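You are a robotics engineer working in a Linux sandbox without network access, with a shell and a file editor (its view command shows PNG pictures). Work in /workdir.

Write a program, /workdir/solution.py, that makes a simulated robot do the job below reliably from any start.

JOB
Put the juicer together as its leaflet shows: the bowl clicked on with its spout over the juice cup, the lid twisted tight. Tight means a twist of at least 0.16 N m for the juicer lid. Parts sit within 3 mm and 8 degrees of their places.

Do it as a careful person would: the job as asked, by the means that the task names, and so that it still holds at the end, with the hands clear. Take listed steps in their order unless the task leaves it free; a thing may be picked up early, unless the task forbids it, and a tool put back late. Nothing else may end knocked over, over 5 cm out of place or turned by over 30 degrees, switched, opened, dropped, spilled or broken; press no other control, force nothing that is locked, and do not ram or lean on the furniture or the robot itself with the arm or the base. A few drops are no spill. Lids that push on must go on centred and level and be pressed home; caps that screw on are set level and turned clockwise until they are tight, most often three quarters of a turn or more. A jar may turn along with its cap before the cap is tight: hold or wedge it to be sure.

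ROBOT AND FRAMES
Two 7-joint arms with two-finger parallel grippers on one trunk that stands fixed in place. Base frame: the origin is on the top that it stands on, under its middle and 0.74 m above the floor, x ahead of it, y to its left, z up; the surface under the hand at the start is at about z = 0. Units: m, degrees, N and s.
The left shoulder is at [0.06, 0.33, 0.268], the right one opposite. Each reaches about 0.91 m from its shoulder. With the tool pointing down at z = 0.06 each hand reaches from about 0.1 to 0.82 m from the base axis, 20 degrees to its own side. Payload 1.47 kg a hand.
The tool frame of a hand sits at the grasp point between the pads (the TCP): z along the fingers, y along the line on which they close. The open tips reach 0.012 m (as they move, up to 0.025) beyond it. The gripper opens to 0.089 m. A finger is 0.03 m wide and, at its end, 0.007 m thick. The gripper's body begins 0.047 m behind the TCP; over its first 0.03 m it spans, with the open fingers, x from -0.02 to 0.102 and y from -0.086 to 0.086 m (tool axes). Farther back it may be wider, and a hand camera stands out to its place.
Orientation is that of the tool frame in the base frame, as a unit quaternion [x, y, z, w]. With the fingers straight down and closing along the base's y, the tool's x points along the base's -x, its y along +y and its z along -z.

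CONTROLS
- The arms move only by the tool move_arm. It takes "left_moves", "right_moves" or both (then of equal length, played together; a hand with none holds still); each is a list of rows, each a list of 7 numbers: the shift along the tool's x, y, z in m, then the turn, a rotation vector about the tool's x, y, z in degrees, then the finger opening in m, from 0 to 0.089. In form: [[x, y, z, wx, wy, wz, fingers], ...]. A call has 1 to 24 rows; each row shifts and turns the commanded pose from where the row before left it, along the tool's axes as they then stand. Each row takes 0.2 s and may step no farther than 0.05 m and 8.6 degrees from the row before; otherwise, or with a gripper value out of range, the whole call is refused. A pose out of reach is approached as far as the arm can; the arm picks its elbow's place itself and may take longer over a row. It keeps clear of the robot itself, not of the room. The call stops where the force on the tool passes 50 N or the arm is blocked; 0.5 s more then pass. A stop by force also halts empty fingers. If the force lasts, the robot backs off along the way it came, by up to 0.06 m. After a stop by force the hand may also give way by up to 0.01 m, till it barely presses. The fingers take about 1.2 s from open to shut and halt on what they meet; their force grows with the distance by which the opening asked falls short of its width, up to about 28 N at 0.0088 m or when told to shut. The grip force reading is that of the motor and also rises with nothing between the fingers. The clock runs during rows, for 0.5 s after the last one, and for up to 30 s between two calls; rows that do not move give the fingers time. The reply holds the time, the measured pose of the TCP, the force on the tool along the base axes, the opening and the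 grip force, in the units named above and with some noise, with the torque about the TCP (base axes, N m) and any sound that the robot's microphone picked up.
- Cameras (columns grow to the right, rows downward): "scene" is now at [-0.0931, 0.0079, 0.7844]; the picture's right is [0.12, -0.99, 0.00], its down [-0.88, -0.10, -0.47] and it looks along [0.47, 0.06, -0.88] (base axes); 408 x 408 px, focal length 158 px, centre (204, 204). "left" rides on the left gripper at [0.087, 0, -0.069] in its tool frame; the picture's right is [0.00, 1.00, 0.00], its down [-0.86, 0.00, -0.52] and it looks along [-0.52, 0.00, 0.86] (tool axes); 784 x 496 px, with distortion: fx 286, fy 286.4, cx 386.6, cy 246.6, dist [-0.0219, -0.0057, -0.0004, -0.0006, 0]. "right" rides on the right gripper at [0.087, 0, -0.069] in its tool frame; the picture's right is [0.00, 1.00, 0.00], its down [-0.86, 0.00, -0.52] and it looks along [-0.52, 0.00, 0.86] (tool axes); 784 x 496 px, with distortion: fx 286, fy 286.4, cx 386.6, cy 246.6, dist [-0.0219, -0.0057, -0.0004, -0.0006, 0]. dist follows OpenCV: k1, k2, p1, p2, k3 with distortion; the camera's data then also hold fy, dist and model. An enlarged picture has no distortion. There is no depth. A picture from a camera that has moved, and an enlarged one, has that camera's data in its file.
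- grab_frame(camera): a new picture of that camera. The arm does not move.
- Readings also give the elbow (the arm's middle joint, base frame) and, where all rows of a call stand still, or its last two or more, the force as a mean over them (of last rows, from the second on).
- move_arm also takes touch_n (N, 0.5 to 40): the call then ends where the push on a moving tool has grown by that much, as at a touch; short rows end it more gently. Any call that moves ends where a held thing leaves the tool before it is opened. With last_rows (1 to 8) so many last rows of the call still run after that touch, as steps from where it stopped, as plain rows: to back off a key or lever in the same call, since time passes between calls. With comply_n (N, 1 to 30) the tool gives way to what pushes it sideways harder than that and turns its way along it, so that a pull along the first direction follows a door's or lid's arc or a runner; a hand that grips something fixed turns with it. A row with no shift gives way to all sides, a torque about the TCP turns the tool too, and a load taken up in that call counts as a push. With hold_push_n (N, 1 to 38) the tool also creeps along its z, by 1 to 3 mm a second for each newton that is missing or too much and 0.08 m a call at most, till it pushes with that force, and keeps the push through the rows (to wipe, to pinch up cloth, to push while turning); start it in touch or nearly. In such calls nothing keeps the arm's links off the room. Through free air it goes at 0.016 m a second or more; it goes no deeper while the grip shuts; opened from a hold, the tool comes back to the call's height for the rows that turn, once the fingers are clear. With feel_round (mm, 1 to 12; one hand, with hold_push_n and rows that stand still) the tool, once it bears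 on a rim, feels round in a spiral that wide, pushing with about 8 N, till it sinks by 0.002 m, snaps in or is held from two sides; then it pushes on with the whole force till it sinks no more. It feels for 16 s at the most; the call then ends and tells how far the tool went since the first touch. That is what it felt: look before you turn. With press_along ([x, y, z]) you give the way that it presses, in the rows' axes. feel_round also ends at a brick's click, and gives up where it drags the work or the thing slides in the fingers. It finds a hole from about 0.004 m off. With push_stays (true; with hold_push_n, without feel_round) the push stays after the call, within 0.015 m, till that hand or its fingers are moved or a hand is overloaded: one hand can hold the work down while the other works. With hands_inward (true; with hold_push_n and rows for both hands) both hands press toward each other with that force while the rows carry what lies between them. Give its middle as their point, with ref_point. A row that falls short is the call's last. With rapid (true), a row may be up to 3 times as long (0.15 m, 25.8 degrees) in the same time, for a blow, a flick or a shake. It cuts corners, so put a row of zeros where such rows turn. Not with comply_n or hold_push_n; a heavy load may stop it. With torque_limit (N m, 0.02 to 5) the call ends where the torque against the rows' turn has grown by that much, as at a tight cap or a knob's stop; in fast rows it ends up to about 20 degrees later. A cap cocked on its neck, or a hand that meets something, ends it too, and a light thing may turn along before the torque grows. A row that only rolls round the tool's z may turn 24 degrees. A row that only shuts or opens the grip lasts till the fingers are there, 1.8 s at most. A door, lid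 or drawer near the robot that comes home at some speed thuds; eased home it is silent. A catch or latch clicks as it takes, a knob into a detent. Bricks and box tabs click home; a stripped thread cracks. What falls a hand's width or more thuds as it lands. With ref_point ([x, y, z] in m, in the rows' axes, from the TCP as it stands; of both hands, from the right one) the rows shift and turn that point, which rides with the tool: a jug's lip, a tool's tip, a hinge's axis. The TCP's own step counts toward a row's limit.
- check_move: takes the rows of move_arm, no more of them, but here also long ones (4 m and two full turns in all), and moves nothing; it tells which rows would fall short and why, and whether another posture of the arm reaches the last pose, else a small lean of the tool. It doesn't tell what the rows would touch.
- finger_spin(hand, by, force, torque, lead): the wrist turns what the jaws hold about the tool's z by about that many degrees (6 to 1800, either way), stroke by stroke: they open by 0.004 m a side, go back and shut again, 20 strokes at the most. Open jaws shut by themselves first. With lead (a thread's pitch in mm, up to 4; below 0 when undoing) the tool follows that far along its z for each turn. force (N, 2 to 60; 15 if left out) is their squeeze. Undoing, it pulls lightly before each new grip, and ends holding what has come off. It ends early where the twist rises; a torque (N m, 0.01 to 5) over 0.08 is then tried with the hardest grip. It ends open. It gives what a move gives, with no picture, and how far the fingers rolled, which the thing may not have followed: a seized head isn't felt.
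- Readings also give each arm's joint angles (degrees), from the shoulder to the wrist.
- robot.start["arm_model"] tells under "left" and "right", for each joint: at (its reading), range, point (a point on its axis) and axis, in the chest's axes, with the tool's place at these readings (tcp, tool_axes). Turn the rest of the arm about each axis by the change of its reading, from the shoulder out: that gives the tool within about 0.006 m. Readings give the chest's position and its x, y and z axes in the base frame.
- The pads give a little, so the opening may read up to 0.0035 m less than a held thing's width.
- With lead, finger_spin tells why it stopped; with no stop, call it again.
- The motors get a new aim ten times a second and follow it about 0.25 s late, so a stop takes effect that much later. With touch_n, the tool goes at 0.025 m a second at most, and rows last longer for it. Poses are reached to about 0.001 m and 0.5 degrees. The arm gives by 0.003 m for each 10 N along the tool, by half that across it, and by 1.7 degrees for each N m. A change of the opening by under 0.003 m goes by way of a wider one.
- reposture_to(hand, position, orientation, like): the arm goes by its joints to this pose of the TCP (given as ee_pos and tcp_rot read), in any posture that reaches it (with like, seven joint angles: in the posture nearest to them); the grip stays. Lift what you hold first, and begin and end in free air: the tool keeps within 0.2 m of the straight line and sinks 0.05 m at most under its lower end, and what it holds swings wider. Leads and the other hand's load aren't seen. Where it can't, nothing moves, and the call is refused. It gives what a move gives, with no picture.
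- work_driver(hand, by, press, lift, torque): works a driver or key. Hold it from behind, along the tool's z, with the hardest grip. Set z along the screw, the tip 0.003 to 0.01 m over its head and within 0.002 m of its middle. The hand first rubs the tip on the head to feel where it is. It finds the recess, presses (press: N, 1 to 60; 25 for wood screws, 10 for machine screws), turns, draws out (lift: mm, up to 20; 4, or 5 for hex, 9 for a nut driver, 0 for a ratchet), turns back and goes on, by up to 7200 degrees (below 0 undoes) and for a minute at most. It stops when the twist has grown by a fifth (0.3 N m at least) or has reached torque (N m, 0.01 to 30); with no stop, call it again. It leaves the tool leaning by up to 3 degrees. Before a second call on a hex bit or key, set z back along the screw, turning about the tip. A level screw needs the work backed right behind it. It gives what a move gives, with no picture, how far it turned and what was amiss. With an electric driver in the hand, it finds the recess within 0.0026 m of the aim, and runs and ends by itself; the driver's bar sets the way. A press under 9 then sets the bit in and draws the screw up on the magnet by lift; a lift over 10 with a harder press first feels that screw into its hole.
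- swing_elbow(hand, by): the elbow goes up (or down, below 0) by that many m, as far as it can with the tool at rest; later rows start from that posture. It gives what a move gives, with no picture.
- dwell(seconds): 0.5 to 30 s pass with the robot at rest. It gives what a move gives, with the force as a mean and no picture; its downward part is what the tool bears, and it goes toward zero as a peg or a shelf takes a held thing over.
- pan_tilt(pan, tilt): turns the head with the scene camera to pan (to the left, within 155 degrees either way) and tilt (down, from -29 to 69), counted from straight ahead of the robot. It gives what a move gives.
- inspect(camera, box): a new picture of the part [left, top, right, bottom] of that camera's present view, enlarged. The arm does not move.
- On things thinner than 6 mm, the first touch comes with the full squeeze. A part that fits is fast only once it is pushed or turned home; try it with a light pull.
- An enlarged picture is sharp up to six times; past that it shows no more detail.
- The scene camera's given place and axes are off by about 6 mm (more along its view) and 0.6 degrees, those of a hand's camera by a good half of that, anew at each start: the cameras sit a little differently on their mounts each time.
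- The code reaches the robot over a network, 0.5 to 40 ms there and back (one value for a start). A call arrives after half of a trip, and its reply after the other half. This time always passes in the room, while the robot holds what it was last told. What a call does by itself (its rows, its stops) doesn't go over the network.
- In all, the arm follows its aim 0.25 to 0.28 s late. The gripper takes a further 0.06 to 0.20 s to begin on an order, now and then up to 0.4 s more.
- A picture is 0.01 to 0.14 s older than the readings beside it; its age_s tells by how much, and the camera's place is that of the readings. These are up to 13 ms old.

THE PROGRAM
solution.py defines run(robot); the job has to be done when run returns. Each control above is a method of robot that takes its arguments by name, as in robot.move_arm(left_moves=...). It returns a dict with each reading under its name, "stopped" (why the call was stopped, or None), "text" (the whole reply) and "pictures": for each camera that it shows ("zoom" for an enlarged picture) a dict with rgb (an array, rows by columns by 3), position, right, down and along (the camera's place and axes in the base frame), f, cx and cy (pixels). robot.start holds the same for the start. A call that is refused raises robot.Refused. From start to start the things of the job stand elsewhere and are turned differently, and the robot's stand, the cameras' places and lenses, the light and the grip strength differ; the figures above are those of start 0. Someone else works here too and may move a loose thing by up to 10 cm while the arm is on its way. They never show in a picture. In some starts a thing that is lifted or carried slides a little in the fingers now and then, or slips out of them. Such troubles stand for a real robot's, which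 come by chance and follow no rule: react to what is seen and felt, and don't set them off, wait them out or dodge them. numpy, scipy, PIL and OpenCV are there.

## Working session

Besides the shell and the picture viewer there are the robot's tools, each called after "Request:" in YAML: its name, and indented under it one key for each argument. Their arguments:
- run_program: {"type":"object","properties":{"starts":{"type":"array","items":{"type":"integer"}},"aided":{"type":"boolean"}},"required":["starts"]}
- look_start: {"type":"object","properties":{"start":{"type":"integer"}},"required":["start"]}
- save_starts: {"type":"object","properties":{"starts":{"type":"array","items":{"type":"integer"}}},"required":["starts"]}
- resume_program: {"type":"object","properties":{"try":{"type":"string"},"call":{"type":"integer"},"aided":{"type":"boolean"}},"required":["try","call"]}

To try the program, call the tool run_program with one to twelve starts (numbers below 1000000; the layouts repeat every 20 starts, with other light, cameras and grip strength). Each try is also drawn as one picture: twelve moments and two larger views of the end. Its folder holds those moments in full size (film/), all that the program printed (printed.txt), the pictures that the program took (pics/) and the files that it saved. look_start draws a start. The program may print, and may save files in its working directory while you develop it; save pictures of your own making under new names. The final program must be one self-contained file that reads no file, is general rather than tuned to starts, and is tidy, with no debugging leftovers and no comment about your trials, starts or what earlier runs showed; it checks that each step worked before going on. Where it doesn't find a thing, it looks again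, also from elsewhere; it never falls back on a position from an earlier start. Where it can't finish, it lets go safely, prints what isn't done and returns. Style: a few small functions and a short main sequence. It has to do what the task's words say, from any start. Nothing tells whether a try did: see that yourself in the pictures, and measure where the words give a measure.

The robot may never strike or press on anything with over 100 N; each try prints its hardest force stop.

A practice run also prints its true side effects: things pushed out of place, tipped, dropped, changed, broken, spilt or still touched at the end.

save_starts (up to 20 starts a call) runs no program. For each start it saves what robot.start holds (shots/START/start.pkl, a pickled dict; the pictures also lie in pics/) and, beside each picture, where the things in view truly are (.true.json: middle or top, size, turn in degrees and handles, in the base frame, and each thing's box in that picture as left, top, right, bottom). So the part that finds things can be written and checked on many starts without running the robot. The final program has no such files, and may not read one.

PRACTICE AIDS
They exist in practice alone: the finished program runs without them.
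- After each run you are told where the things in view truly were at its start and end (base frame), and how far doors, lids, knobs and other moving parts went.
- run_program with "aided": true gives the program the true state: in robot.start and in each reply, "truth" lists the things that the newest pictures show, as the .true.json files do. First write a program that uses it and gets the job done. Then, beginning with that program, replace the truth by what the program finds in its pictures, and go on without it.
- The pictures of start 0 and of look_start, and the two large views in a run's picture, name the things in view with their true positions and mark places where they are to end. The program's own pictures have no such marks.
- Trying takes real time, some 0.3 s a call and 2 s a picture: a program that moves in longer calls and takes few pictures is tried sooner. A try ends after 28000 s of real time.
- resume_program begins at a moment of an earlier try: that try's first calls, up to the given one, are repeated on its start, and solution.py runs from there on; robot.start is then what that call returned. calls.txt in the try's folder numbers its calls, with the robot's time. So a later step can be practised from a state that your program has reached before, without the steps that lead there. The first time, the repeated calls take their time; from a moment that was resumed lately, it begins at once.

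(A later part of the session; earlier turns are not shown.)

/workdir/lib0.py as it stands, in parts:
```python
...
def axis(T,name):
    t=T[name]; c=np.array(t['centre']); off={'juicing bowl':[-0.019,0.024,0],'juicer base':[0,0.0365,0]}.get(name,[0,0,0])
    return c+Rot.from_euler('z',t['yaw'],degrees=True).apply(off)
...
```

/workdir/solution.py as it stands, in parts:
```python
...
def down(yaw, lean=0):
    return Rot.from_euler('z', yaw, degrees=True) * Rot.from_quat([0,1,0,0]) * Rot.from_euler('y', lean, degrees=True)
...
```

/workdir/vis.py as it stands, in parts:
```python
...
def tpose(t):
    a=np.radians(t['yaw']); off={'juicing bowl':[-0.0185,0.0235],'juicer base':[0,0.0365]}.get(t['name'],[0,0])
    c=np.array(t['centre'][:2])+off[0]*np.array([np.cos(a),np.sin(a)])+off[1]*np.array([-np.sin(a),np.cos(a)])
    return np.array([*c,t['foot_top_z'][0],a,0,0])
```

```bash
cd /workdir && python -c "
import pickle,json,glob,numpy as np
from vis import tpose
for s in range(20):
    T={}
    for f in glob.glob(f'shots/{s}/pics/*.true.json'):
        d=json.load(open(f)); d=d if isinstance(d,list) else d.get('things',d)
        for t in d: T[t['name']]=t
    print(s,' '.join(f\"{n.split()[-1][:4]}({tpose(t)[0]:.2f},{tpose(t)[1]:.2f}{',%d'%t['yaw'] if 'base' in n or 'bowl' in n else ''})\" for n,t in sorted(T.items())))
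print(T.keys())
"
```

```text
0 auge(0.22,-0.24) cup(0.28,0.11) base(0.30,-0.08,-114) leaf(0.50,0.05) lid(0.40,0.35) siev(0.41,-0.40) bowl(0.40,-0.26,-85) push(0.20,0.51) tray(0.31,-0.33) cage(0.26,0.39)
1 auge(0.18,-0.00) cup(0.24,0.60) base(0.26,0.21,-31) leaf(0.50,0.14) lid(0.36,0.46) siev(0.45,-0.30) bowl(0.44,-0.17,-89) push(0.17,0.49) tray(0.34,-0.23) cage(0.37,0.59)
2 auge(0.44,-0.14) cup(0.24,0.55) base(0.28,0.20,123) leaf(0.55,0.15) lid(0.45,0.45) siev(0.27,-0.30) bowl(0.27,-0.16,166) tray(0.36,0.52) push(0.30,0.40) tray(0.36,-0.21) cage(0.41,0.59)
3 auge(0.29,-0.42) cup(0.32,0.49) base(0.31,0.14,-153) leaf(0.55,0.10) lid(0.45,0.40) siev(0.48,-0.36) bowl(0.31,-0.20,112) tray(0.35,0.47) push(0.27,0.38) tray(0.36,-0.27) cage(0.46,0.53)
4 auge(0.29,-0.35) cup(0.35,0.39) base(0.34,0.21,-104) leaf(0.55,0.10) lid(0.46,0.40) siev(0.44,-0.28) bowl(0.26,-0.01,-141) tray(0.37,0.46) push(0.56,0.56) cage(0.47,0.53)Traceback (most recent call last):
  File "<string>", line 9, in <module>
    print(s,' '.join(f"{n.split()[-1][:4]}({tpose(t)[0]:.2f},{tpose(t)[1]:.2f}{',%d'%t['yaw'] if 'base' in n or 'bowl' in n else ''})" for n,t in sorted(T.items())))
            ~~~~~~~~^^^^^^^^^^^^^^^^^^^^^^^^^^^^^^^^^^^^^^^^^^^^^^^^^^^^^^^^^^^^^^^^^^^^^^^^^^^^^^^^^^^^^^^^^^^^^^^^^^^^^^^^^^^^^^^^^^^^^^^^^^^^^^^^^^^^^^^^^^^^^^^^
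  File "<string>", line 9, in <genexpr>
    print(s,' '.join(f"{n.split()[-1][:4]}({tpose(t)[0]:.2f},{tpose(t)[1]:.2f}{',%d'%t['yaw'] if 'base' in n or 'bowl' in n else ''})" for n,t in sorted(T.items())))
                                            ~~~~~^^^
  File "/workdir/vis.py", line 95, in tpose
    a=np.radians(t['yaw']); off={'juicing bowl':[-0.0185,0.0235],'juicer base':[0,0.0365]}.get(t['name'],[0,0])
                 ~^^^^^^^
KeyError: 'yaw'
```

```bash
cd /workdir && df -h . | tail -1; du -sh runs; ls runs/011_start20/pics | head -20; cat runs/011_start20/pics/$(ls runs/011_start20/pics | grep json | tail -1) | head -c 900; echo; grep -n "inspect\|grab" runs/011_start20/calls.txt | head; python -c "
import pickle,json,glob,numpy as np
from vis import tpose
for s in range(20):
    T={}
    for f in glob.glob(f'shots/{s}/pics/*.true.json'):
        d=json.load(open(f)); d=d if isinstance(d,list) else d.get('things',d)
        for t in d: T[t['name']]=t
    print(s,' '.join(f\"{n.split()[-1][:4]}({tpose(t)[0]:.2f},{tpose(t)[1]:.2f}{',%d'%t['yaw'] if 'base' in n or 'bowl' in n else ''})\" for n,t in sorted(T.items()) if 'yaw' in t and 'tray' not in n))
print(T.keys())
"
```

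```text
/dev/vda        252G  1.9G   80G   3% /
411M	runs
000_left.json
000_left.png
000_right.json
000_right.png
000_scene.json
000_scene.png
008_scene.json
008_scene.png
009_zoom.json
009_zoom.png
010_zoom.json
010_zoom.png
011_zoom.json
011_zoom.png
012_zoom.json
012_zoom.png
013_zoom.json
013_zoom.png
014_zoom.json
014_zoom.png
{"position": [0.3654, -0.1439, 0.288], "right": [-0.7036, -0.7105, -0.0005], "down": [-0.6076, 0.6015, 0.5187], "along": [-0.3683, 0.3652, -0.855], "f": 590.4, "cx": 392.6, "cy": 354.5, "age_s": 0.08}
6:6 14.0 s grab_frame
7:7 14.0 s inspect
8:8 14.1 s inspect
9:9 14.2 s inspect
10:10 14.2 s inspect
11:11 14.3 s inspect
12:12 14.4 s inspect
13:13 14.5 s inspect
15:15 19.1 s inspect
17:17 22.4 s inspect
0 auge(0.22,-0.24) cup(0.28,0.11) base(0.30,-0.08,-114) leaf(0.50,0.05) lid(0.40,0.35) siev(0.41,-0.40) bowl(0.40,-0.26,-85) push(0.20,0.51) cage(0.26,0.39)
1 auge(0.18,-0.00) cup(0.24,0.60) base(0.26,0.21,-31) leaf(0.50,0.14) lid(0.36,0.46) siev(0.45,-0.30) bowl(0.44,-0.17,-89) push(0.17,0.49) cage(0.37,0.59)
2 auge(0.44,-0.14) cup(0.24,0.55) base(0.28,0.20,123) leaf(0.55,0.15) lid(0.45,0.45) siev(0.27,-0.30) bowl(0.27,-0.16,166) push(0.30,0.40) cage(0.41,0.59)
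3 auge(0.29,-0.42) cup(0.32,0.49) base(0.31,0.14,-153) leaf(0.55,0.10) lid(0.45,0.40) siev(0.48,-0.36) bowl(0.31,-0.20,112) push(0.27,0.38) cage(0.46,0.53)
4 auge(0.29,-0.35) cup(0.35,0.39) base(0.34,0.21,-104) leaf(0.55,0.10) lid(0.46,0.40) siev(0.44,-0.28) bowl(0.26,-0.01,-141) push(0.56,0.56) cage(0.47,0.53)
5 auge(0.33,-0.30) cup(0.24,0.38) base(0.33,0.19,-116) leaf(0.55,0.10) lid(0.45,0.40) siev(0.50,-0.21) bowl(0.29,-0.05,-30) bask(0.25,0.73) push(0.28,0.51) cage(0.41,0.55)
6 auge(0.17,-0.15) cup(0.38,0.39) base(0.28,0.01,-118) leaf(0.55,0.07) lid(0.33,0.24) siev(0.46,-0.40) bowl(0.28,-0.33,-119) push(0.56,0.47) cage(0.46,0.50)
7 auge(0.54,-0.30) cup(0.27,0.35) base(0.16,0.13,49) leaf(0.50,0.05) lid(0.41,0.35) siev(0.32,-0.43) bowl(0.32,-0.27,-165) push(0.24,0.45) cage(0.43,0.50)
8 auge(0.29,-0.31) cup(0.35,0.47) base(0.32,0.11,-35) leaf(0.55,0.05) lid(0.46,0.36) siev(0.31,-0.11) bowl(0.46,-0.28,6) push(0.26,0.51) cage(0.46,0.49)
9 auge(0.28,-0.35) cup(0.30,0.54) base(0.27,0.13,134) leaf(0.55,0.10) lid(0.47,0.40) siev(0.41,-0.36) bowl(0.35,-0.19,-89) push(0.35,0.36) cage(0.48,0.53)
10 auge(0.25,-0.14) cup(0.23,0.26) base(0.22,0.04,152) leaf(0.49,0.15) lid(0.37,0.46) siev(0.45,-0.31) bowl(0.44,-0.17,-88) push(0.33,0.31) cage(0.36,0.60)
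11 auge(0.29,-0.22) cup(0.28,0.28) base(0.29,0.08,-56) leaf(0.55,0.10) lid(0.45,0.40) siev(0.56,-0.37) bowl(0.46,-0.20,-90) push(0.30,0.37) cage(0.35,0.55)
12 auge(0.32,-0.33) cup(0.35,0.38) base(0.28,0.10,161) leaf(0.55,0.10) lid(0.45,0.40) siev(0.48,-0.28) bowl(0.30,-0.19,170) push(0.40,0.29) cage(0.46,0.53)
13 auge(0.30,-0.25) cup(0.33,0.29) base(0.22,-0.01,128) leaf(0.55,0.10) lid(0.45,0.40) siev(0.25,-0.36) bowl(0.44,-0.25,-20) push(0.28,0.18) cage(0.46,0.53)
14 auge(0.22,-0.37) cup(0.34,0.06) base(0.21,0.02,5) leaf(0.50,0.05) lid(0.24,0.18) siev(0.45,-0.37) bowl(0.27,-0.26,95) push(0.21,0.40) cage(0.42,0.48)
15 auge(0.26,-0.04) cup(0.25,0.38) base(0.28,0.15,-70) leaf(0.50,0.10) lid(0.39,0.39) siev(0.20,-0.36) bowl(0.23,-0.19,86) push(0.34,0.53) cage(0.19,0.51)
16 auge(0.58,-0.22) cup(0.57,0.39) base(0.34,0.09,-117) leaf(0.55,0.10) lid(0.40,0.40) siev(0.28,-0.34) bowl(0.31,-0.19,-169) push(0.25,0.56) cage(0.45,0.55)
17 auge(0.24,-0.43) cup(0.28,0.41) base(0.21,0.04,123) leaf(0.55,0.10) lid(0.44,0.41) siev(0.48,-0.31) bowl(0.25,-0.20,-12) push(0.60,0.44) cage(0.44,0.54)
18 auge(0.29,-0.43) cup(0.31,0.45) base(0.34,0.05,-74) leaf(0.55,0.10) lid(0.35,0.26) siev(0.40,-0.36) bowl(0.27,-0.19,104) push(0.29,0.55) cage(0.46,0.44)
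19 auge(0.26,-0.32) cup(0.24,0.47) base(0.28,0.05,21) leaf(0.55,0.10) lid(0.45,0.41) siev(0.24,-0.19) bowl(0.43,-0.34,86) push(0.58,0.49) cage(0.34,0.26)
dict_keys(['juicer base', 'wiper cage', 'juicer sieve', 'auger', 'pusher', 'juice cup', 'juicing bowl', 'juicer lid', 'right juicer tray', 'juicer leaflet'])
```

```bash
mkdir -p /workdir/src && cd /workdir/src && cat > a_geom.py <<'EOF'
"""Puts the juicer together in the leaflet's order, guided by the hand cameras and by touch.

Lengths are in m and angles in radians. A pose is a 4 x 4 matrix in the robot's base frame.
A part's frame lies in the middle of its foot, with z up its axis.
"""
from dataclasses import dataclass

import cv2
import numpy as np
from scipy.spatial.transform import Rotation

DEG = np.pi / 180


class Trouble(Exception):
    """A step that cannot be finished."""


# ---------------------------------------------------------------- poses

def pose_of(x=0.0, y=0.0, z=0.0, turn=(0.0, 0.0, 0.0)):
    pose = np.eye(4)
    pose[:3, :3] = Rotation.from_rotvec(turn).as_matrix()
    pose[:3, 3] = x, y, z
    return pose


def spin(angle):
    return pose_of(turn=(0.0, 0.0, angle))


def raised(pose, by):
    return pose_of(z=by) @ pose


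def apply(pose, points):
    return points @ pose[..., :3, :3].swapaxes(-1, -2) + pose[..., None, :3, 3]


def turn_of(pose):
    return Rotation.from_matrix(pose[:3, :3]).as_rotvec()


def yaw_of(pose):
    return np.arctan2(pose[..., 1, 0] - pose[..., 0, 1], pose[..., 0, 0] + pose[..., 1, 1])


def tilt_of(pose):
    return np.arccos(np.clip(pose[2, 2], -1, 1))


def gap(one, other):
    return np.linalg.norm(one[:3, 3] - other[:3, 3])


def wrap(angle):
    return (angle + np.pi) % (2 * np.pi) - np.pi


def grid(*axes):
    return np.stack(np.meshgrid(*axes), -1).reshape(-1, len(axes))


def span(reach, step):
    return np.arange(-reach, reach + 1e-9, step)


inv = np.linalg.inv
DOWN = pose_of(turn=(0.0, np.pi, 0.0))


EOF
cat > b_parts.py <<'EOF'
# ---------------------------------------------------------------- the things

@dataclass
class Shape:
    """What a thing looks like, in its own frame."""
    height: float
    bulk: list          # upright cylinders (x, y, radius, top) to keep clear of
    rings: list = ()    # level circles (radius, z[, y])
    lines: list = ()    # straight edges (from, to)
    flanks: list = ()   # round walls (radius, z, radius, z), seen as two straight edges
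    cores: list = ()    # opaque cylinders (radius, bottom, top)


@dataclass
class Step:
    """How a part is held and where it goes, in the frame of the juicer's base."""
    seat: tuple         # the place of its foot in the end
    entry: float        # height of its foot below which it can touch the juicer
    rest: float         # height of its foot where the hand can go no lower
    width: float        # what the fingers close on
    depth: float        # how far below its top the finger tips go
    opening: float
    wall: float = 0.0   # radius of the wall that is pinched; 0 for a grip across the middle


BASE, LEAFLET = "juicer base", "juicer leaflet"
CUP, BOWL, CAGE, SIEVE = "juice cup", "juicing bowl", "wiper cage", "juicer sieve"
AUGER, LID, PUSHER = "auger", "juicer lid", "pusher"

SHAPES = {
    BASE: Shape(
        0.131, [(0, 0, 0.063, 0.106), (0, 0, 0.007, 0.131), (0, -0.1, 0.045, 0.013)],
        rings=[(0.0546, 0.1052), (0.0566, 0.1052), (0.0046, 0.131), (0.063, 0.0155), (0.030, 0.013, -0.1)],
        lines=[((0.036, -0.06, 0.009), (0.036, -0.136, 0.009)), ((-0.036, -0.06, 0.009), (-0.036, -0.136, 0.009)),
               ((-0.036, -0.136, 0.009), (0.036, -0.136, 0.009))],
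        cores=[(0.063, 0, 0.016), (0.061, 0, 0.06), (0.0585, 0, 0.09), (0.0566, 0, 0.104)]),
    CUP: Shape(
        0.066, [(0, 0, 0.027, 0.066)],
        rings=[(0.027, 0.066), (0.0245, 0.066), (0.027, 0.0)], flanks=[(0.027, 0, 0.027, 0.066)],
        cores=[(0.027, 0, 0.065)]),
    BOWL: Shape(
        0.085, [(0, 0, 0.053, 0.085), (0.062, 0, 0.011, 0.075), (0.079, 0, 0.011, 0.075),
                (0, -0.065, 0.014, 0.035), (0, -0.088, 0.012, 0.03)],
        rings=[(0.053, 0.085), (0.050, 0.085), (0.053, 0.0)], flanks=[(0.053, 0, 0.053, 0.085)],
        cores=[(0.053, 0, 0.084)]),
    CAGE: Shape(
        0.076, [(0, 0, 0.048, 0.076)],
        rings=[(0.048, 0.076), (0.0445, 0.076), (0.044, 0.0)]),
    SIEVE: Shape(
        0.078, [(0, 0, 0.0435, 0.078)],
        rings=[(0.0435, 0.078), (0.040, 0.078), (0.0435, 0.069), (0.026, 0.0)], flanks=[(0.026, 0, 0.0425, 0.069)],
        cores=[(0.0435, 0.069, 0.077), (0.026, 0, 0.07), (0.032, 0.025, 0.07), (0.038, 0.05, 0.07)]),
    AUGER: Shape(
        0.078, [(0, 0, 0.027, 0.065), (0, 0, 0.009, 0.078)],
        rings=[(0.009, 0.078), (0.026, 0.058), (0.021, 0.0)],
        cores=[(0.021, 0, 0.058), (0.009, 0, 0.077)]),
    LID: Shape(
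        0.074, [(0, 0, 0.056, 0.016), (0, 0, 0.023, 0.074)],
        rings=[(0.023, 0.074), (0.020, 0.074), (0.056, 0.014), (0.056, 0.0)], flanks=[(0.023, 0.016, 0.023, 0.074)],
        cores=[(0.056, 0, 0.013), (0.023, 0, 0.073)]),
    PUSHER: Shape(
        0.076, [(0, 0, 0.0245, 0.076)],
        rings=[(0.0245, 0.072), (0.0245, 0.060), (0.0185, 0.0)], flanks=[(0.0185, 0, 0.0185, 0.06)],
        cores=[(0.0185, 0, 0.06), (0.0245, 0.06, 0.072)]),
}

STEPS = {
    CUP: Step((0, -0.1, 0.009), entry=0.013, rest=0.009, width=0.053, depth=0.022, opening=0.078),
    BOWL: Step((0, 0, 0.100), entry=0.131, rest=0.100, width=0.0055, depth=0.025, opening=0.03, wall=0.0515),
    CAGE: Step((0, 0, 0.104), entry=0.185, rest=0.117, width=0.006, depth=0.008, opening=0.03, wall=0.046),
    SIEVE: Step((0, 0, 0.104), entry=0.185, rest=0.115, width=0.006, depth=0.008, opening=0.03, wall=0.0415),
    AUGER: Step((0, 0, 0.104), entry=0.185, rest=0.104, width=0.0175, depth=0.011, opening=0.04),
    LID: Step((0, 0, 0.173), entry=0.185, rest=0.177, width=0.046, depth=0.035, opening=0.072),
    PUSHER: Step((0, 0, 0.187), entry=0.247, rest=0.187, width=0.048, depth=0.014, opening=0.072),
}

CARD_HALF_DEPTH, CARD_HALF_WIDTH, CARD_HEIGHT = 0.0965, 0.21, 0.265


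EOF
cat > e_arm.py <<'EOF'
# ---------------------------------------------------------------- keeping clear

def tip_reach(opening):
    """How far the finger tips stand out beyond the TCP."""
    return np.interp(opening, [0, 0.02, 0.045, 0.06, 0.07, 0.08, 0.089],
                     [0.0245, 0.025, 0.0235, 0.021, 0.0185, 0.0155, 0.012])


def finger_points(opening, side):
    tip, pad = tip_reach(opening), opening / 2
    profile = [(pad, tip), (pad + 0.0065, tip), (pad + 0.013, tip - 0.01), (pad + 0.022, -0.018),
               (0.045 + 0.45 * opening, -0.04), (pad, tip - 0.04)]
    return np.array([(x, side * y, z) for y, z in profile for x in (-0.015, 0, 0.015)])


def hand_points(opening):
    """Points on the outside of fingers, body and camera, in the tool frame."""
    body = grid([-0.03, 0, 0.035], [-0.053, 0, 0.053], [-0.047, -0.1])
    camera = grid([0.05, 0.07, 0.105], [-0.02, 0, 0.02], [-0.058, -0.1])
    return np.vstack([finger_points(opening, 1), finger_points(opening, -1), body, camera])


def foot_points(name):
    """Points round the foot of a part, in its own frame."""
    around = np.linspace(0, 2 * np.pi, 12, endpoint=False)
    return np.array([(x + r * np.cos(a), y + r * np.sin(a), 0) for x, y, r, _ in SHAPES[name].bulk for a in around])


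def cylinders(things):
    """Rows (x, y, radius, top) of all that stands about."""
    rows = []
    for name, pose in things.items():
        for x, y, radius, top in SHAPES[name].bulk if name != LEAFLET else ():
            place = apply(pose, np.array([[x, y, top]]))[0]
            rows.append((place[0], place[1], radius, place[2]))
    return np.array(rows).reshape(-1, 4)


def clearance(poses, points, things):
    """For each tool pose, the least distance of the points from the things and the arms' feet."""
    points = apply(poses, points)
    posts = np.vstack([cylinders(things), [(*shoulder[:2], 0.06, 0.33) for shoulder in SHOULDERS.values()]])
    beside = np.linalg.norm(points[..., None, :2] - posts[:, :2], axis=-1) - posts[:, 2]
    free = np.maximum(beside, points[..., None, 2] - posts[:, 3]).min(-1)
    if LEAFLET in things:
        x, y, z = np.moveaxis(apply(inv(things[LEAFLET]), points), -1, 0)
        face = (abs(x) - CARD_HALF_DEPTH * (1 - z / CARD_HEIGHT)) * 0.94
        free = np.minimum(free, np.maximum.reduce([face, abs(y) - CARD_HALF_WIDTH, z - CARD_HEIGHT]) - 0.005)
    return free.min(-1)


# ---------------------------------------------------------------- the arms

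SHOULDERS = {"left": np.array([0.06, 0.33, 0.268]), "right": np.array([0.06, -0.33, 0.268])}
WRIST_RANGE = 130 * DEG


class Arm:
    """One arm with its gripper and camera."""

    def __init__(self, robot, side):
        self.robot, self.side, self.shoulder = robot, side, SHOULDERS[side]
        self.reply = robot.start
        self.opening = min(0.089, self.read("grip_width"))
        self.mount = np.zeros(6)
        self.load = self.grip = None

    def read(self, name):
        return self.reply[f"{self.side}_{name}"]

    @property
    def pose(self):
        return pose_of(*self.read("ee_pos"), Rotation.from_quat(self.read("tcp_rot")).as_rotvec())

    def wrist(self, poses):
        """The wrist's turn from the middle of its range, where the camera points away from the shoulder."""
        out = poses[..., :2, 3] - self.shoulder[:2]
        return wrap(yaw_of(poses @ DOWN) - np.arctan2(out[..., 1], out[..., 0]) - np.pi)

    def reaches(self, poses):
        root = poses[..., :3, 3] - 0.247 * poses[..., :3, 2] - self.shoulder
        out = np.hypot(root[..., 0], root[..., 1]) - 0.076
        stretch = np.hypot(out, root[..., 2])
        return (out > 0.06) & (stretch > 0.125) & (stretch < 0.62) & (abs(self.wrist(poses)) < WRIST_RANGE)

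    def follow(self, poses, **options):
        """Moves through the poses; tells why it stopped, or None."""
        for first in range(0, len(poses), 24):
            chunk = [self.pose, *poses[first:first + 24]]
            steps = [inv(a) @ b for a, b in zip(chunk, chunk[1:])]
            rows = [[*map(float, (*step[:3, 3], *turn_of(step) / DEG, self.opening))] for step in steps]
            self.reply = self.robot.move_arm(**{f"{self.side}_moves": rows}, **options)
            if self.reply["stopped"]:
                return self.reply["stopped"]
        return None

    def line(self, goal, step=0.04, **options):
        start = self.pose
        turn = turn_of(inv(start) @ goal)
        count = int(max(gap(start, goal) / step, np.linalg.norm(turn) / (6 * DEG))) + 1
        shift = (inv(start) @ goal)[:3, 3]
        return self.follow([start @ pose_of(*shift * t, turn * t) for t in np.linspace(0, 1, count + 1)[1:]], **options)

    def settle(self, goal):
        for _ in range(3):
            if self.line(goal) or gap(self.pose, goal) < 0.0005:
                break

    def fingers(self, opening):
        self.opening = opening
        self.follow([self.pose])

    def sweep(self, goal):
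        """Level poses from here to above the goal, round the shoulder and within the wrist's range."""
        ends = np.array([self.pose, goal])
        out = ends[:, :2, 3] - self.shoulder[:2]
        wrists, yaws = self.wrist(ends), yaw_of(ends @ DOWN)
        leans = [turn_of(inv(spin(yaw) @ DOWN) @ end) for yaw, end in zip(yaws, ends)]
        nearest = min(0.22, *np.linalg.norm(out, axis=1))
        way = []
        for t in np.linspace(0, 1, 121):
            at = out[0] + t * (out[1] - out[0])
            at *= max(1, nearest / np.linalg.norm(at))
            yaw = np.arctan2(at[1], at[0]) + np.pi + wrists[0] + t * (wrists[1] - wrists[0])
            pose = (pose_of(*at + self.shoulder[:2]) @ spin(yaw) @ DOWN
                    @ pose_of(turn=leans[0] + t * (leans[1] - leans[0])))
            if not way or t == 1 or gap(way[-1], pose) > 0.03 or np.linalg.norm(turn_of(inv(way[-1]) @ pose)) > 5 * DEG:
                way.append(pose)
        return np.array(way)

    def travel(self, goal, things):
        """Goes up as far as needed, across and down to the goal; tells why it stopped, or None."""
        points = hand_points(self.opening)
        if self.load:
            points = np.vstack([points, apply(inv(self.grip), foot_points(self.load))])
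        way = self.sweep(goal)
        height = max(self.pose[2, 3], goal[2, 3], 0.12 + points[:, 2].max())
        while height < 0.42 and clearance(raised(way, height), points, things).min() < 0.025:
            height += 0.01
        way = raised(way, height)
        stop = gap(self.pose, way[0]) > 0.005 and self.line(way[0])
        stop = stop or self.follow(way[1:])
        return stop or self.line(goal)


EOF
```

```text
(no output)
```

```bash
cd /workdir/src && cat > c_vision.py <<'EOF'
# ---------------------------------------------------------------- pictures

class View:
    """An enlarged picture with its camera, corrected for how the camera sits on its mount."""

    def __init__(self, picture, mount=np.zeros(6)):
        self.f = picture["f"]
        self.centre = np.array([picture["cx"], picture["cy"]]) - 0.5
        self.image = cv2.GaussianBlur(np.sqrt(picture["rgb"].astype("f4") / 255), (0, 0), 1.0)
        axes = np.array([picture[name] for name in ("right", "down", "along")]).T
        self.nominal = pose_of(*picture["position"], Rotation.from_matrix(axes).as_rotvec())
        self.set_mount(mount)

    def set_mount(self, mount):
        self.camera = self.nominal @ pose_of(*mount[:3], mount[3:])
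        self.eye = self.camera[:3, 3]

    def project(self, points):
        seen = (points - self.eye) @ self.camera[:3, :3]
        return self.centre + self.f * seen[..., :2] / np.maximum(seen[..., 2:], 0.01)

    def sample(self, pixels):
        flat = pixels.reshape(len(pixels), -1, 2).astype("f4")
        colours = cv2.remap(self.image, flat, None, cv2.INTER_LINEAR, borderMode=cv2.BORDER_REPLICATE)
        return colours.reshape(*pixels.shape[:-1], 3)


EOF
cat > f_job.py <<'EOF'
# ---------------------------------------------------------------- the job

CAMERA = pose_of(0.087, 0, -0.069) @ pose_of(turn=(0, -31.15 * DEG, 0)) @ spin(90 * DEG)


def look(arm, points, margin=0.0):
    """An enlarged picture of these points from the arm's camera."""
    points = (points[:, None] + grid(*[[-margin, margin]] * 2, [0])).reshape(-1, 3)
    seen = apply(inv(arm.pose @ CAMERA), points)
    pixels = np.array([386.6, 246.6]) + 286 * seen[:, :2] / np.maximum(seen[:, 2:], 0.02)
    size = np.array([784, 496])
    low, high = np.clip(pixels.min(0), 0, size), np.clip(pixels.max(0), 0, size)
    extent = size * np.clip(((high - low) / size).max(), 1 / 6, 1)
    corner = np.clip((low + high - extent) / 2, 0, size - extent)
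    box = [int(value) for value in (*corner, *corner + extent)]
    return View(arm.robot.inspect(camera=arm.side, box=box)["pictures"]["zoom"], arm.mount)


def corners(name, pose):
    foot = foot_points(name)
    return apply(pose, np.vstack([foot, foot * 0.8 + [0, 0, SHAPES[name].height]]))


def grips(name):
    """Tool poses in the part's frame by which it can be held, each with what speaks against it."""
    step = STEPS[name]
    for side in (1, -1) if step.wall else (1,):
        for lean in (0, 10 * DEG, -10 * DEG):
            tips = pose_of(0, side * step.wall, SHAPES[name].height - step.depth)
            yield tips @ DOWN @ pose_of(turn=(0, lean, 0)) @ pose_of(z=-tip_reach(step.width)), abs(lean) * 0.05


class Job:
    def __init__(self, robot):
        self.robot = robot
        self.arms = [Arm(robot, side) for side in SHOULDERS]
        self.things = {}
        self.mounted = []

    def others(self, *names):
        return {name: pose for name, pose in self.things.items() if name not in names}

    def seat(self, name):
        return self.things[BASE] @ pose_of(*STEPS[name].seat)

    def merit(self, arm, poses, opening, things):
        """How good tool poses are: clear of things, within reach and with the wrist far from its stop."""
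        free = clearance(poses, hand_points(opening), things)
        ease = -0.004 * (arm.wrist(poses) / WRIST_RANGE) ** 2
        return np.where(arm.reaches(poses) & arm.reaches(raised(poses, 0.06)), np.minimum(free, 0.03) + ease, -1.0)

    def setting(self, arm, name, grip):
        """The best turn of a held part about its axis for setting it in place, and the merit of that."""
        step = STEPS[name]
        turns = np.array([spin(a * DEG) for a in (range(0, 360, 5) if name != BOWL else (0,))])
        tools = raised(self.seat(name), step.rest - step.seat[2]) @ turns @ grip
        merits = self.merit(arm, tools, step.opening, self.others(name, *([] if name in (CUP, BOWL) else self.mounted)))
        if name == LID:
            merits = merits + 0.01 * arm.wrist(tools)
        return turns[merits.argmax()], merits.max()

    def plan(self, name):
        """The arm and the grip (in the part's frame) that suit both picking up and setting down."""
        turns = np.array([spin(a * DEG) for a in range(0, 360, 10)])
        choices = []
        for arm in self.arms:
            for grip, against in grips(name):
                tools = self.things[name] @ turns @ grip
                picks = self.merit(arm, tools, STEPS[name].opening, self.others(name))
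                for index in range(len(turns)) if name == BOWL else [picks.argmax()]:
                    tool = tools[index]
                    if name == BOWL and turns[index][0, 1] * grip[1, 3] > 0.7 * STEPS[name].wall:
                        continue
                    sets = self.setting(arm, name, turns[index] @ grip)[1]
                    far = np.linalg.norm(tool[:3, 3] - arm.shoulder)
                    choices.append((min(picks[index], sets) + 0.2 * (picks[index] + sets) - against - 0.02 * far,
                                    arm, turns[index] @ grip))
        merit, arm, grip = max(choices, key=lambda choice: choice[0])
        if merit < -0.5:
            raise Trouble(f"no hand reaches the {name}")
        return arm, grip

    def park(self, arm):
        side = np.sign(arm.shoulder[1])
        goal = pose_of(0.46, 0.08 + 0.4 * side, 0.42) @ spin(np.pi) @ DOWN
        if gap(arm.pose, goal) > 0.02:
            arm.travel(goal, self.things)

    def use(self, arm):
        for other in self.arms:
            if other is not arm:
                self.park(other)

    def pick(self, name):
        step = STEPS[name]
        for _ in range(6):
            arm, grip = self.plan(name)
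            self.use(arm)
            arm.opening = step.opening
            expected = self.things[name]
            arm.travel(raised(expected @ grip, step.depth + 0.05), self.things)
            if not self.locate(arm, name):
                continue
            if gap(self.things[name], expected) > 0.012:
                continue
            goal = self.things[name] @ grip
            arm.line(raised(goal, step.depth + 0.012))
            if arm.line(goal, step=0.008, touch_n=5):
                arm.line(raised(arm.pose, 0.06))
                continue
            arm.settle(goal)
            arm.fingers(0.0)
            if not self.holds(arm, name):
                arm.fingers(step.opening)
                arm.line(raised(arm.pose, 0.06))
                continue
            arm.load, arm.grip = name, inv(self.things[name]) @ arm.pose
            arm.line(raised(arm.pose, 0.03), step=0.015)
            if self.holds(arm, name):
                return arm
            arm.load = None
            arm.line(raised(arm.pose, 0.04))
        raise Trouble(f"the {name} could not be picked up")

    def holds(self, arm, name):
        width = STEPS[name].width
        return abs(arm.read("grip_width") - width) < min(0.006, 0.6 * width)

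    def aim(self, arm, name, turn, height):
        """The tool pose that puts the held part's foot at this height over its seat."""
        return raised(self.seat(name), height - STEPS[name].seat[2]) @ turn @ arm.grip

    def lower(self, arm, name):
        """Carries the held part over its seat and lowers it; tells whether it got all the way down."""
        step = STEPS[name]
        turn, _ = self.setting(arm, name, arm.grip)
        arm.travel(self.aim(arm, name, turn, max(step.entry + 0.02, 0.1)), self.others(name))
        for height in sorted({step.entry + 0.008, step.rest + 0.008}, reverse=True):
            if not self.holds(arm, name):
                return False
            self.in_hand(arm, name)
            goal = self.aim(arm, name, turn, height)
            arm.settle(raised(goal, arm.pose[2, 3] - goal[2, 3]))
            if arm.line(goal, step=0.008, touch_n=4):
                return False
        self.in_hand(arm, name)
        arm.settle(self.aim(arm, name, turn, step.rest + 0.008))
        arm.line(self.aim(arm, name, turn, step.rest - 0.005), step=0.003, touch_n=6 if name == BOWL else 4)
        return (arm.pose @ inv(arm.grip))[2, 3] < step.rest + 0.003

    def tighten(self, arm):
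        for _ in range(6):
            while arm.wrist(arm.pose) > -WRIST_RANGE:
                axis = arm.pose @ inv(arm.grip)
                arm.follow([axis @ spin(-4 * DEG * k) @ arm.grip for k in (1, 2, 3)], hold_push_n=5)
                if arm.read("wrist_torque")[2] > 0.28:
                    return
            arm.fingers(STEPS[LID].opening)
            axis = arm.pose @ inv(arm.grip)
            arm.follow([axis @ spin(6 * DEG * k) @ arm.grip for k in range(1, 31)])
            arm.fingers(0.0)
        raise Trouble("the lid does not get tight")

    def release(self, arm, name):
        step = STEPS[name]
        arm.fingers(step.width + 0.006)
        arm.fingers(step.width + 0.016)
        arm.load = None
        arm.line(raised(arm.pose, step.depth + 0.04), step=0.02)

    def mount(self, name):
        for _ in range(4):
            arm = self.pick(name)
            for _ in range(3):
                if self.lower(arm, name) or not self.holds(arm, name):
                    break
            else:
                raise Trouble(f"the {name} does not go into its place")
            if not self.holds(arm, name):
                arm.load = None
                self.lost(arm, name)
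                continue
            if name == LID:
                self.tighten(arm)
            self.release(arm, name)
            self.things[name] = self.seat(name)
            self.mounted.append(name)
            self.verify(arm, name)
            return
        raise Trouble(f"the {name} could not be mounted")


EOF
cat > z_main.py <<'EOF'
def run(robot):
    job = Job(robot)
    try:
        job.survey()
        for name in STEPS:
            job.mount(name)
    except Trouble as trouble:
        print("Not done:", trouble)
    for arm in job.arms:
        job.park(arm)
EOF
cat > dev.py <<'EOF'


# ================= dev
import pickle, sys, time, traceback
np.set_printoptions(precision=4, suppress=True, linewidth=200)
LOG = []; META = []; TRUTH = {}
def log(*a):
    with open('log.txt', 'a') as f: print(*a, file=f)
def tpose(t):
    a = np.radians(t['yaw']); off = {BOWL: [-0.0185, 0.0235], BASE: [0, 0.0365]}.get(t['name'], [0, 0])
    return pose_of(*t['centre'][:2], t['foot_top_z'][0]) @ spin(a) @ pose_of(*off)
def fmt(T):
    return '(%.1f %.1f %.1f y%.0f t%.1f)' % (*T[:3, 3] * 1000, yaw_of(T) / DEG, tilt_of(T) / DEG)
def ftr(n):
    t = TRUTH.get(n)
    return 'T(%.1f %.1f %.0f y%.0f t%s)' % (*tpose(t)[:3, 3] * 1000, t['yaw'], t['tilt']) if t else 'T?'
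def stack():
    return [f.name for f in traceback.extract_stack() if f.filename == __file__ or 'solution' in f.filename]
class Proxy:
    def __init__(s, r):
        s.r = r; s.start = r.start; s.Refused = r.Refused; s.n = 0; s.last = r.start; s.upd(r.start)
    def upd(s, r):
        for t in r.get('truth') or []:
            if 'yaw' in t: TRUTH[t['name']] = t
    def __getattr__(s, name):
        def call(**k):
            r = getattr(s.r, name)(**k); s.n += 1; s.upd(r)
            st = '>'.join(x for x in stack() if x not in ('run', 'call', 'stack', 'follow', 'mount', '<lambda>', 'real_run'))
            if name == 'move_arm':
                s.last = r
                h = 'left' if 'left_moves' in k else 'right'
                T = pose_of(*r[h + '_ee_pos'], Rotation.from_quat(r[h + '_tcp_rot']).as_rotvec())
                J = r[h + '_joint angles']
                log(s.n, '%.0fs' % r['time_s'], h[0], st, fmt(T @ DOWN), 'F', r[h + '_force'], 'Tz', r[h + '_wrist_torque'][2], 'w%.1f' % (r[h + '_grip_width'] * 1000),
                    'J3=%.0f' % J[2], ('STOP ' + r['stopped'][14:110]) if r['stopped'] else '', ('HEARD %s' % r['heard']) if r.get('heard') else '')
            elif name == 'inspect':
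                h = k['camera']; m = dict(n=s.n, stack=st, cam=h, box=k['box'], truth=dict(TRUTH), pic={a: b for a, b in r['pictures']['zoom'].items() if a != 'rgb'}, **CTX)
                if h != 'scene': m.update(tcp=s.last[h + '_ee_pos'], rot=s.last[h + '_tcp_rot'], w=s.last[h + '_grip_width'])
                META.append(m); pickle.dump(META, open('meta.pkl', 'wb'))
                if r.get('heard'): log(s.n, 'HEARD', r['heard'])
            return r
        return call
CTX = {}
real_run = run
def run(robot):
    try: real_run(Proxy(robot))
    except Exception: log(traceback.format_exc()); print(traceback.format_exc()[-600:])
EOF
cat > aided.py <<'EOF'
def survey(s):
    for arm in s.arms:
        arm.line(raised(arm.pose, 0.42 - arm.pose[2, 3]))
    for arm in s.arms: s.park(arm)
    s.robot.pan_tilt(pan=8, tilt=52)
    CTX['name'] = 'over'
    s.robot.inspect(camera='scene', box=[110, 110, 300, 300])
    for arm in s.arms: s.robot.inspect(camera=arm.side, box=[150, 0, 634, 306])
    for n in list(SHAPES) + [LEAFLET]: s.things[n] = tpose(TRUTH[n])
    s.things[LEAFLET] = pose_of(*s.things[LEAFLET][:2, 3])
    log('TRUTH', *[n + ftr(n) for n in s.things])
    CTX['name'] = BASE
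    for arm in s.arms:
        s.use(arm)
        B = s.things[BASE]; out = B[:2, 3] - arm.shoulder[:2]; az = np.arctan2(out[1], out[0])
        for w, z, side in ((-100, 0.30, 0.04), (-35, 0.21, -0.03), (35, 0.30, -0.04), (100, 0.21, 0.03)):
            arm.travel(pose_of(*B[:2, 3], z) @ spin(az + np.pi + w * DEG) @ DOWN @ pose_of(y=side), s.things)
            look(arm, corners(BASE, B), 0.012)
def locate(s, arm, name):
    CTX['name'] = name
    look(arm, corners(name, s.things[name]), 0.02)
    s.robot.grab_frame(camera='scene')
    new = tpose(TRUTH[name])
    log('  LOCATE', name, ftr(name), 'MOVED %.0f' % (gap(new, s.things[name]) * 1000) if gap(new, s.things[name]) > 0.003 else '')
    if TRUTH[name]['tilt'] > 10: raise Trouble(name + ' fell over')
    for n in SHAPES:
        if n not in s.mounted:
            if n != name and gap(tpose(TRUTH[n]), s.things[n]) > 0.003: log('  OTHER MOVED', n, fmt(s.things[n]), ftr(n))
            s.things[n] = tpose(TRUTH[n])
    return True
def in_hand(s, arm, name):
    CTX['name'] = name
    exp = arm.pose @ inv(arm.grip)
    look(arm, corners(name, exp), 0.015)
    t = tpose(TRUTH[name]); d = (t[:3, 3] - exp[:3, 3])
    log('  INHAND', name, fmt(exp), ftr(name), 'd', (d * 1000).round(1), 'SLID' if np.linalg.norm(d) > 0.0025 or TRUTH[name]['tilt'] > 2 else '', 'base', ftr(BASE))
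    if gap(tpose(TRUTH[BASE]), s.things[BASE]) > 0.002: log('  BASE MOVED'); s.things[BASE] = tpose(TRUTH[BASE])
    if np.linalg.norm(d) > 0.0015: arm.grip = inv(pose_of(*d) @ exp) @ arm.pose
def verify(s, arm, name):
    CTX['name'] = name
    look(arm, corners(name, s.things[name])[-12:] if name not in (CUP, BOWL) else corners(name, s.things[name]), 0.03)
    log('  VERIFY', name, fmt(s.things[name]), ftr(name))
def lost(s, arm, name):
    s.robot.grab_frame(camera='scene'); s.robot.grab_frame(camera=arm.side)
    log('  LOST', name, ftr(name))
    if TRUTH[name]['tilt'] > 10: raise Trouble(name + ' fell over')
    s.things[name] = tpose(TRUTH[name])
Job.survey, Job.locate, Job.in_hand, Job.verify, Job.lost = survey, locate, in_hand, verify, lost
EOF
cd /workdir && cat src/a_geom.py src/b_parts.py src/c_vision.py src/e_arm.py src/f_job.py src/z_main.py src/dev.py src/aided.py > solution.py && python -c "
import solution as S, numpy as np
print(S.CAMERA)"
```

```text
[[ 0.     -0.8558 -0.5173  0.087 ]
 [ 1.      0.      0.      0.    ]
 [ 0.     -0.5173  0.8558 -0.069 ]
 [ 0.      0.      0.      1.    ]]
```

Request:
run_program:
  starts: [1]
  aided: true

```text
start 1: the program ran to its end; ended at 351 s after 291 calls; force stops 0; side effects: none; picture: runs/012_start1/film.png
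truly, at the start (base frame, m): juicer base middle [0.241, 0.175, 0.066], turned -31.0 degrees; wiper cage middle [0.366, 0.589, 0.042], turned -90.0 degrees; juicer sieve middle [0.445, -0.305, 0.043], turned -89.0 degrees; auger middle [0.177, -0.004, 0.039], turned -122.0 degrees; pusher middle [0.168, 0.494, 0.042], turned 107.0 degrees; juice cup middle [0.244, 0.601, 0.037], turned -9.0 degrees; juicing bowl middle [0.419, -0.184, 0.047], turned -89.0 degrees; juicer lid middle [0.362, 0.459, 0.041], turned -90.0 degrees; juicer leaflet middle [0.5, 0.139, 0.133], turned -90.0 degrees; right juicer tray middle [0.344, -0.232, 0.006], turned -89.0 degrees
truly, at the end (base frame, m): juicer base middle [0.241, 0.176, 0.066], turned -31.0 degrees; wiper cage middle [0.259, 0.207, 0.142], turned -159.0 degrees; juicer sieve middle [0.258, 0.208, 0.143], turned -26.0 degrees; auger middle [0.26, 0.207, 0.143], turned -81.0 degrees; pusher middle [0.259, 0.207, 0.225], turned 19.0 degrees; juice cup middle [0.208, 0.121, 0.042], turned -141.0 degrees; juicing bowl middle [0.263, 0.176, 0.143], turned -32.0 degrees; juicer lid middle [0.26, 0.207, 0.21], turned 164.0 degrees; right juicer tray middle [0.344, -0.232, 0.006], turned -89.0 degrees
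```

```bash
cd /workdir && grep -E "LOCATE|INHAND|VERIFY|LOST|MOVED|STOP|HEARD|Trace|tighten" runs/012_start1/log.txt | cut -c1-210; cat runs/012_start1/printed.txt
```

```text
  LOCATE juice cup T(244.0 601.0 4 y-9 t0) 
  INHAND juice cup (208.7 120.8 100.0 y-141 t0.0) T(210.0 120.0 100 y-141 t0) d [ 1.3 -0.8 -0. ]  base T(259.8 206.3 0 y-31 t0)
  INHAND juice cup (210.4 122.0 21.1 y-141 t0.5) T(210.0 122.0 21 y-141 t1) d [-0.4 -0.  -0.1]  base T(259.8 206.3 0 y-31 t0)
  INHAND juice cup (208.2 120.3 16.7 y-141 t0.1) T(208.0 120.0 17 y-141 t0) d [-0.2 -0.3  0.3]  base T(259.8 206.3 0 y-31 t0)
72 105s l lower>line (208.3 120.7 74.9 y79 t0.5) F [0.4, -0.4, 0.1] Tz -0.02 w54.0 J3=-5 STOP  5 (left hand): the force on the tool changed by as much as was asked; the commanded pose now li 
  VERIFY juice cup (208.3 120.6 9.0 y-31 t0.0) T(208.0 121.0 9 y-141 t0)
  LOCATE juicing bowl T(442.2 -165.1 4 y-89 t0) 
  INHAND juicing bowl (258.8 205.6 150.5 y-31 t0.4) T(260.2 201.7 150 y-31 t0) d [ 1.5 -3.9 -0.5] SLID base T(259.8 206.3 0 y-31 t0)
  INHAND juicing bowl (260.9 206.1 138.6 y-31 t0.1) T(260.2 206.7 139 y-31 t0) d [-0.6  0.6  0.4]  base T(259.8 206.3 0 y-31 t0)
  INHAND juicing bowl (260.2 205.2 107.6 y-31 t0.2) T(259.2 205.7 108 y-31 t0) d [-1.   0.4  0.4]  base T(259.8 206.3 0 y-31 t0)
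105 144s r lower>line (266.7 157.8 185.4 y-172 t0.4) F [1.7, -1.2, -3.7] Tz 0.02 w5.3 J3=113 STOP  5 (right hand): the force on the tool changed by as much as was asked; the commanded pose now l HEARD snap
  VERIFY juicing bowl (259.8 206.3 100.0 y-31 t0.0) T(259.8 205.7 100 y-32 t0)
  LOCATE wiper cage T(366.0 589.0 4 y-90 t0) 
  INHAND wiper cage (259.7 207.6 205.5 y-161 t0.4) T(259.0 207.0 205 y-160 t0) d [-0.7 -0.6 -0.5]  base T(259.8 206.3 0 y-31 t0)
  INHAND wiper cage (260.2 205.4 193.2 y-161 t0.2) T(259.0 205.0 193 y-159 t0) d [-1.2 -0.4 -0.2]  base T(259.8 206.3 0 y-31 t0)
  INHAND wiper cage (259.7 206.6 125.3 y-161 t0.3) T(259.0 206.0 125 y-160 t1) d [-0.7 -0.6 -0.3]  base T(259.8 206.3 0 y-31 t0)
139 182s l lower>line (229.4 172.8 210.0 y139 t0.1) F [-1.0, -1.0, 0.0] Tz 0.0 w5.9 J3=1 STOP  5 (left hand): the force on the tool changed by as much as was asked; the commanded pose now li 
  VERIFY wiper cage (259.8 206.3 104.0 y-31 t0.0) T(260.0 207.0 104 y-159 t0)
  LOCATE juicer sieve T(445.0 -305.0 4 y-89 t0) 
  INHAND juicer sieve (259.7 205.3 204.9 y-26 t0.2) T(259.0 206.0 204 y-26 t0) d [-0.7  0.7 -0.9]  base T(259.8 206.3 0 y-31 t0)
  INHAND juicer sieve (260.7 207.1 192.4 y-26 t0.3) T(260.0 207.0 192 y-26 t0) d [-0.7 -0.1 -0.4]  base T(259.8 206.3 0 y-31 t0)
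  INHAND juicer sieve (260.4 206.8 123.4 y-26 t0.2) T(259.0 207.0 123 y-26 t1) d [-1.4  0.2 -0.4]  base T(259.8 206.3 0 y-31 t0)
174 220s r lower>line (219.9 218.0 210.1 y-106 t0.2) F [0.3, 1.3, 1.0] Tz -0.04 w5.8 J3=76 STOP  5 (right hand): the force on the tool changed by as much as was asked; the commanded pose now l 
  VERIFY juicer sieve (259.8 206.3 104.0 y-31 t0.0) T(253.0 209.0 101 y-26 t9)
  LOCATE auger T(177.0 -4.0 0 y-122 t0) 
  INHAND auger (261.5 205.6 205.1 y-81 t0.2) T(261.0 206.0 205 y-81 t0) d [-0.5  0.4 -0.1]  base T(259.8 206.3 0 y-31 t0)
  INHAND auger (259.5 205.4 192.7 y-82 t0.2) T(259.0 206.0 192 y-81 t0) d [-0.5  0.6 -0.7]  base T(259.8 206.3 0 y-31 t0)
  INHAND auger (259.2 206.7 111.9 y-81 t0.1) T(259.0 207.0 111 y-81 t0) d [-0.2  0.3 -0.9]  base T(259.8 206.3 0 y-31 t0)
206 257s l lower>line (260.8 206.3 196.9 y149 t0.4) F [-0.3, 0.7, 0.1] Tz 0.0 w17.9 J3=-3 STOP  5 (left hand): the force on the tool changed by as much as was asked; the commanded pose now li 
  VERIFY auger (259.8 206.3 104.0 y-31 t0.0) T(260.0 207.0 104 y-81 t0)
  LOCATE juicer lid T(362.0 459.0 4 y-90 t0) 
  INHAND juicer lid (259.4 206.2 205.5 y-16 t0.1) T(260.0 206.0 205 y-15 t0) d [ 0.6 -0.2 -0.5]  base T(259.8 206.3 0 y-31 t0)
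  INHAND juicer lid (259.6 206.8 193.0 y-16 t0.3) T(260.0 207.0 193 y-16 t0) d [0.4 0.2 0. ]  base T(259.8 206.3 0 y-31 t0)
  INHAND juicer lid (259.7 207.1 183.6 y-16 t0.2) T(260.0 207.0 184 y-16 t0) d [ 0.3 -0.1  0.4]  base T(259.8 206.3 0 y-31 t0)
239 289s l lower>line (259.4 207.2 239.8 y-86 t0.5) F [1.1, -0.4, 0.5] Tz 0.01 w46.3 J3=23 STOP  5 (left hand): the force on the tool changed by as much as was asked; the commanded pose now li 
240 290s l tighten (259.5 207.2 239.6 y-98 t0.5) F [-2.2, 1.4, 4.5] Tz 0.04 w46.3 J3=21  
241 292s l tighten (259.6 207.2 239.3 y-110 t0.5) F [-1.9, 2.7, 4.9] Tz 0.01 w46.3 J3=18  
242 293s l tighten (259.8 207.1 239.3 y-122 t0.3) F [0.0, 1.7, 4.6] Tz 0.03 w46.3 J3=16  
243 294s l tighten (259.8 207.1 239.0 y-134 t0.3) F [2.1, 0.6, 2.1] Tz 0.04 w46.3 J3=13  
244 295s l tighten (259.9 207.2 238.3 y-146 t0.2) F [2.4, 1.3, 2.6] Tz 0.03 w46.3 J3=11  
245 296s l tighten (259.9 207.1 238.1 y-158 t0.3) F [2.9, 1.6, 4.2] Tz 0.04 w46.3 J3=9  
246 298s l tighten (259.9 207.0 237.8 y-170 t0.2) F [1.4, 2.9, 3.7] Tz 0.02 w46.3 J3=6  
247 299s l tighten (260.0 206.8 237.5 y178 t0.2) F [1.8, 1.4, 3.5] Tz 0.06 w46.3 J3=4  
248 300s l tighten (260.0 206.7 237.2 y166 t0.2) F [2.0, 2.0, 3.0] Tz 0.05 w46.3 J3=1  
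249 301s l tighten (260.0 206.6 237.0 y154 t0.3) F [1.5, 2.5, 4.4] Tz 0.05 w46.3 J3=-1  
250 302s l tighten (259.7 206.4 236.7 y142 t0.2) F [2.2, 2.2, 4.2] Tz 0.01 w46.3 J3=-4  
251 303s l tighten (259.7 206.4 236.4 y130 t0.5) F [1.1, 2.8, 2.9] Tz 0.03 w46.3 J3=-6  
252 304s l tighten (259.9 206.6 236.0 y118 t0.3) F [1.2, 1.9, 3.6] Tz 0.08 w46.3 J3=-8  
253 306s l tighten (259.9 206.6 235.7 y106 t0.5) F [1.9, -0.8, 2.8] Tz 0.18 w46.3 J3=-10  
254 307s l tighten (259.6 207.2 235.6 y94 t0.4) F [2.5, 1.0, 3.5] Tz 0.27 w45.3 J3=-13  
255 308s l tighten (259.7 206.0 235.5 y83 t0.5) F [-1.2, -2.8, 4.3] Tz 0.51 w45.7 J3=-15  
  VERIFY juicer lid (259.8 206.3 173.0 y-31 t0.0) T(260.0 207.0 173 y164 t0)
  LOCATE pusher T(168.0 494.0 4 y107 t0) 
  INHAND pusher (259.9 209.1 266.3 y19 t0.1) T(260.0 209.0 266 y19 t0) d [ 0.1 -0.1 -0.3]  base T(259.8 207.3 0 y-31 t0)
  INHAND pusher (258.7 206.9 255.3 y19 t0.0) T(259.0 207.0 255 y18 t0) d [ 0.3  0.1 -0.3]  base T(259.8 207.3 0 y-31 t0)
  INHAND pusher (259.6 208.1 194.5 y19 t0.0) T(259.0 208.0 195 y19 t0) d [-0.6 -0.1  0.5]  base T(259.8 207.3 0 y-31 t0)
284 343s l lower>line (258.9 206.5 272.5 y149 t0.3) F [-0.1, -0.2, -0.1] Tz 0.02 w48.9 J3=5 STOP  5 (left hand): the force on the tool changed by as much as was asked; the commanded pose now li 
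  VERIFY pusher (259.8 207.3 187.0 y-31 t0.0) T(259.0 207.0 187 y19 t0)
```

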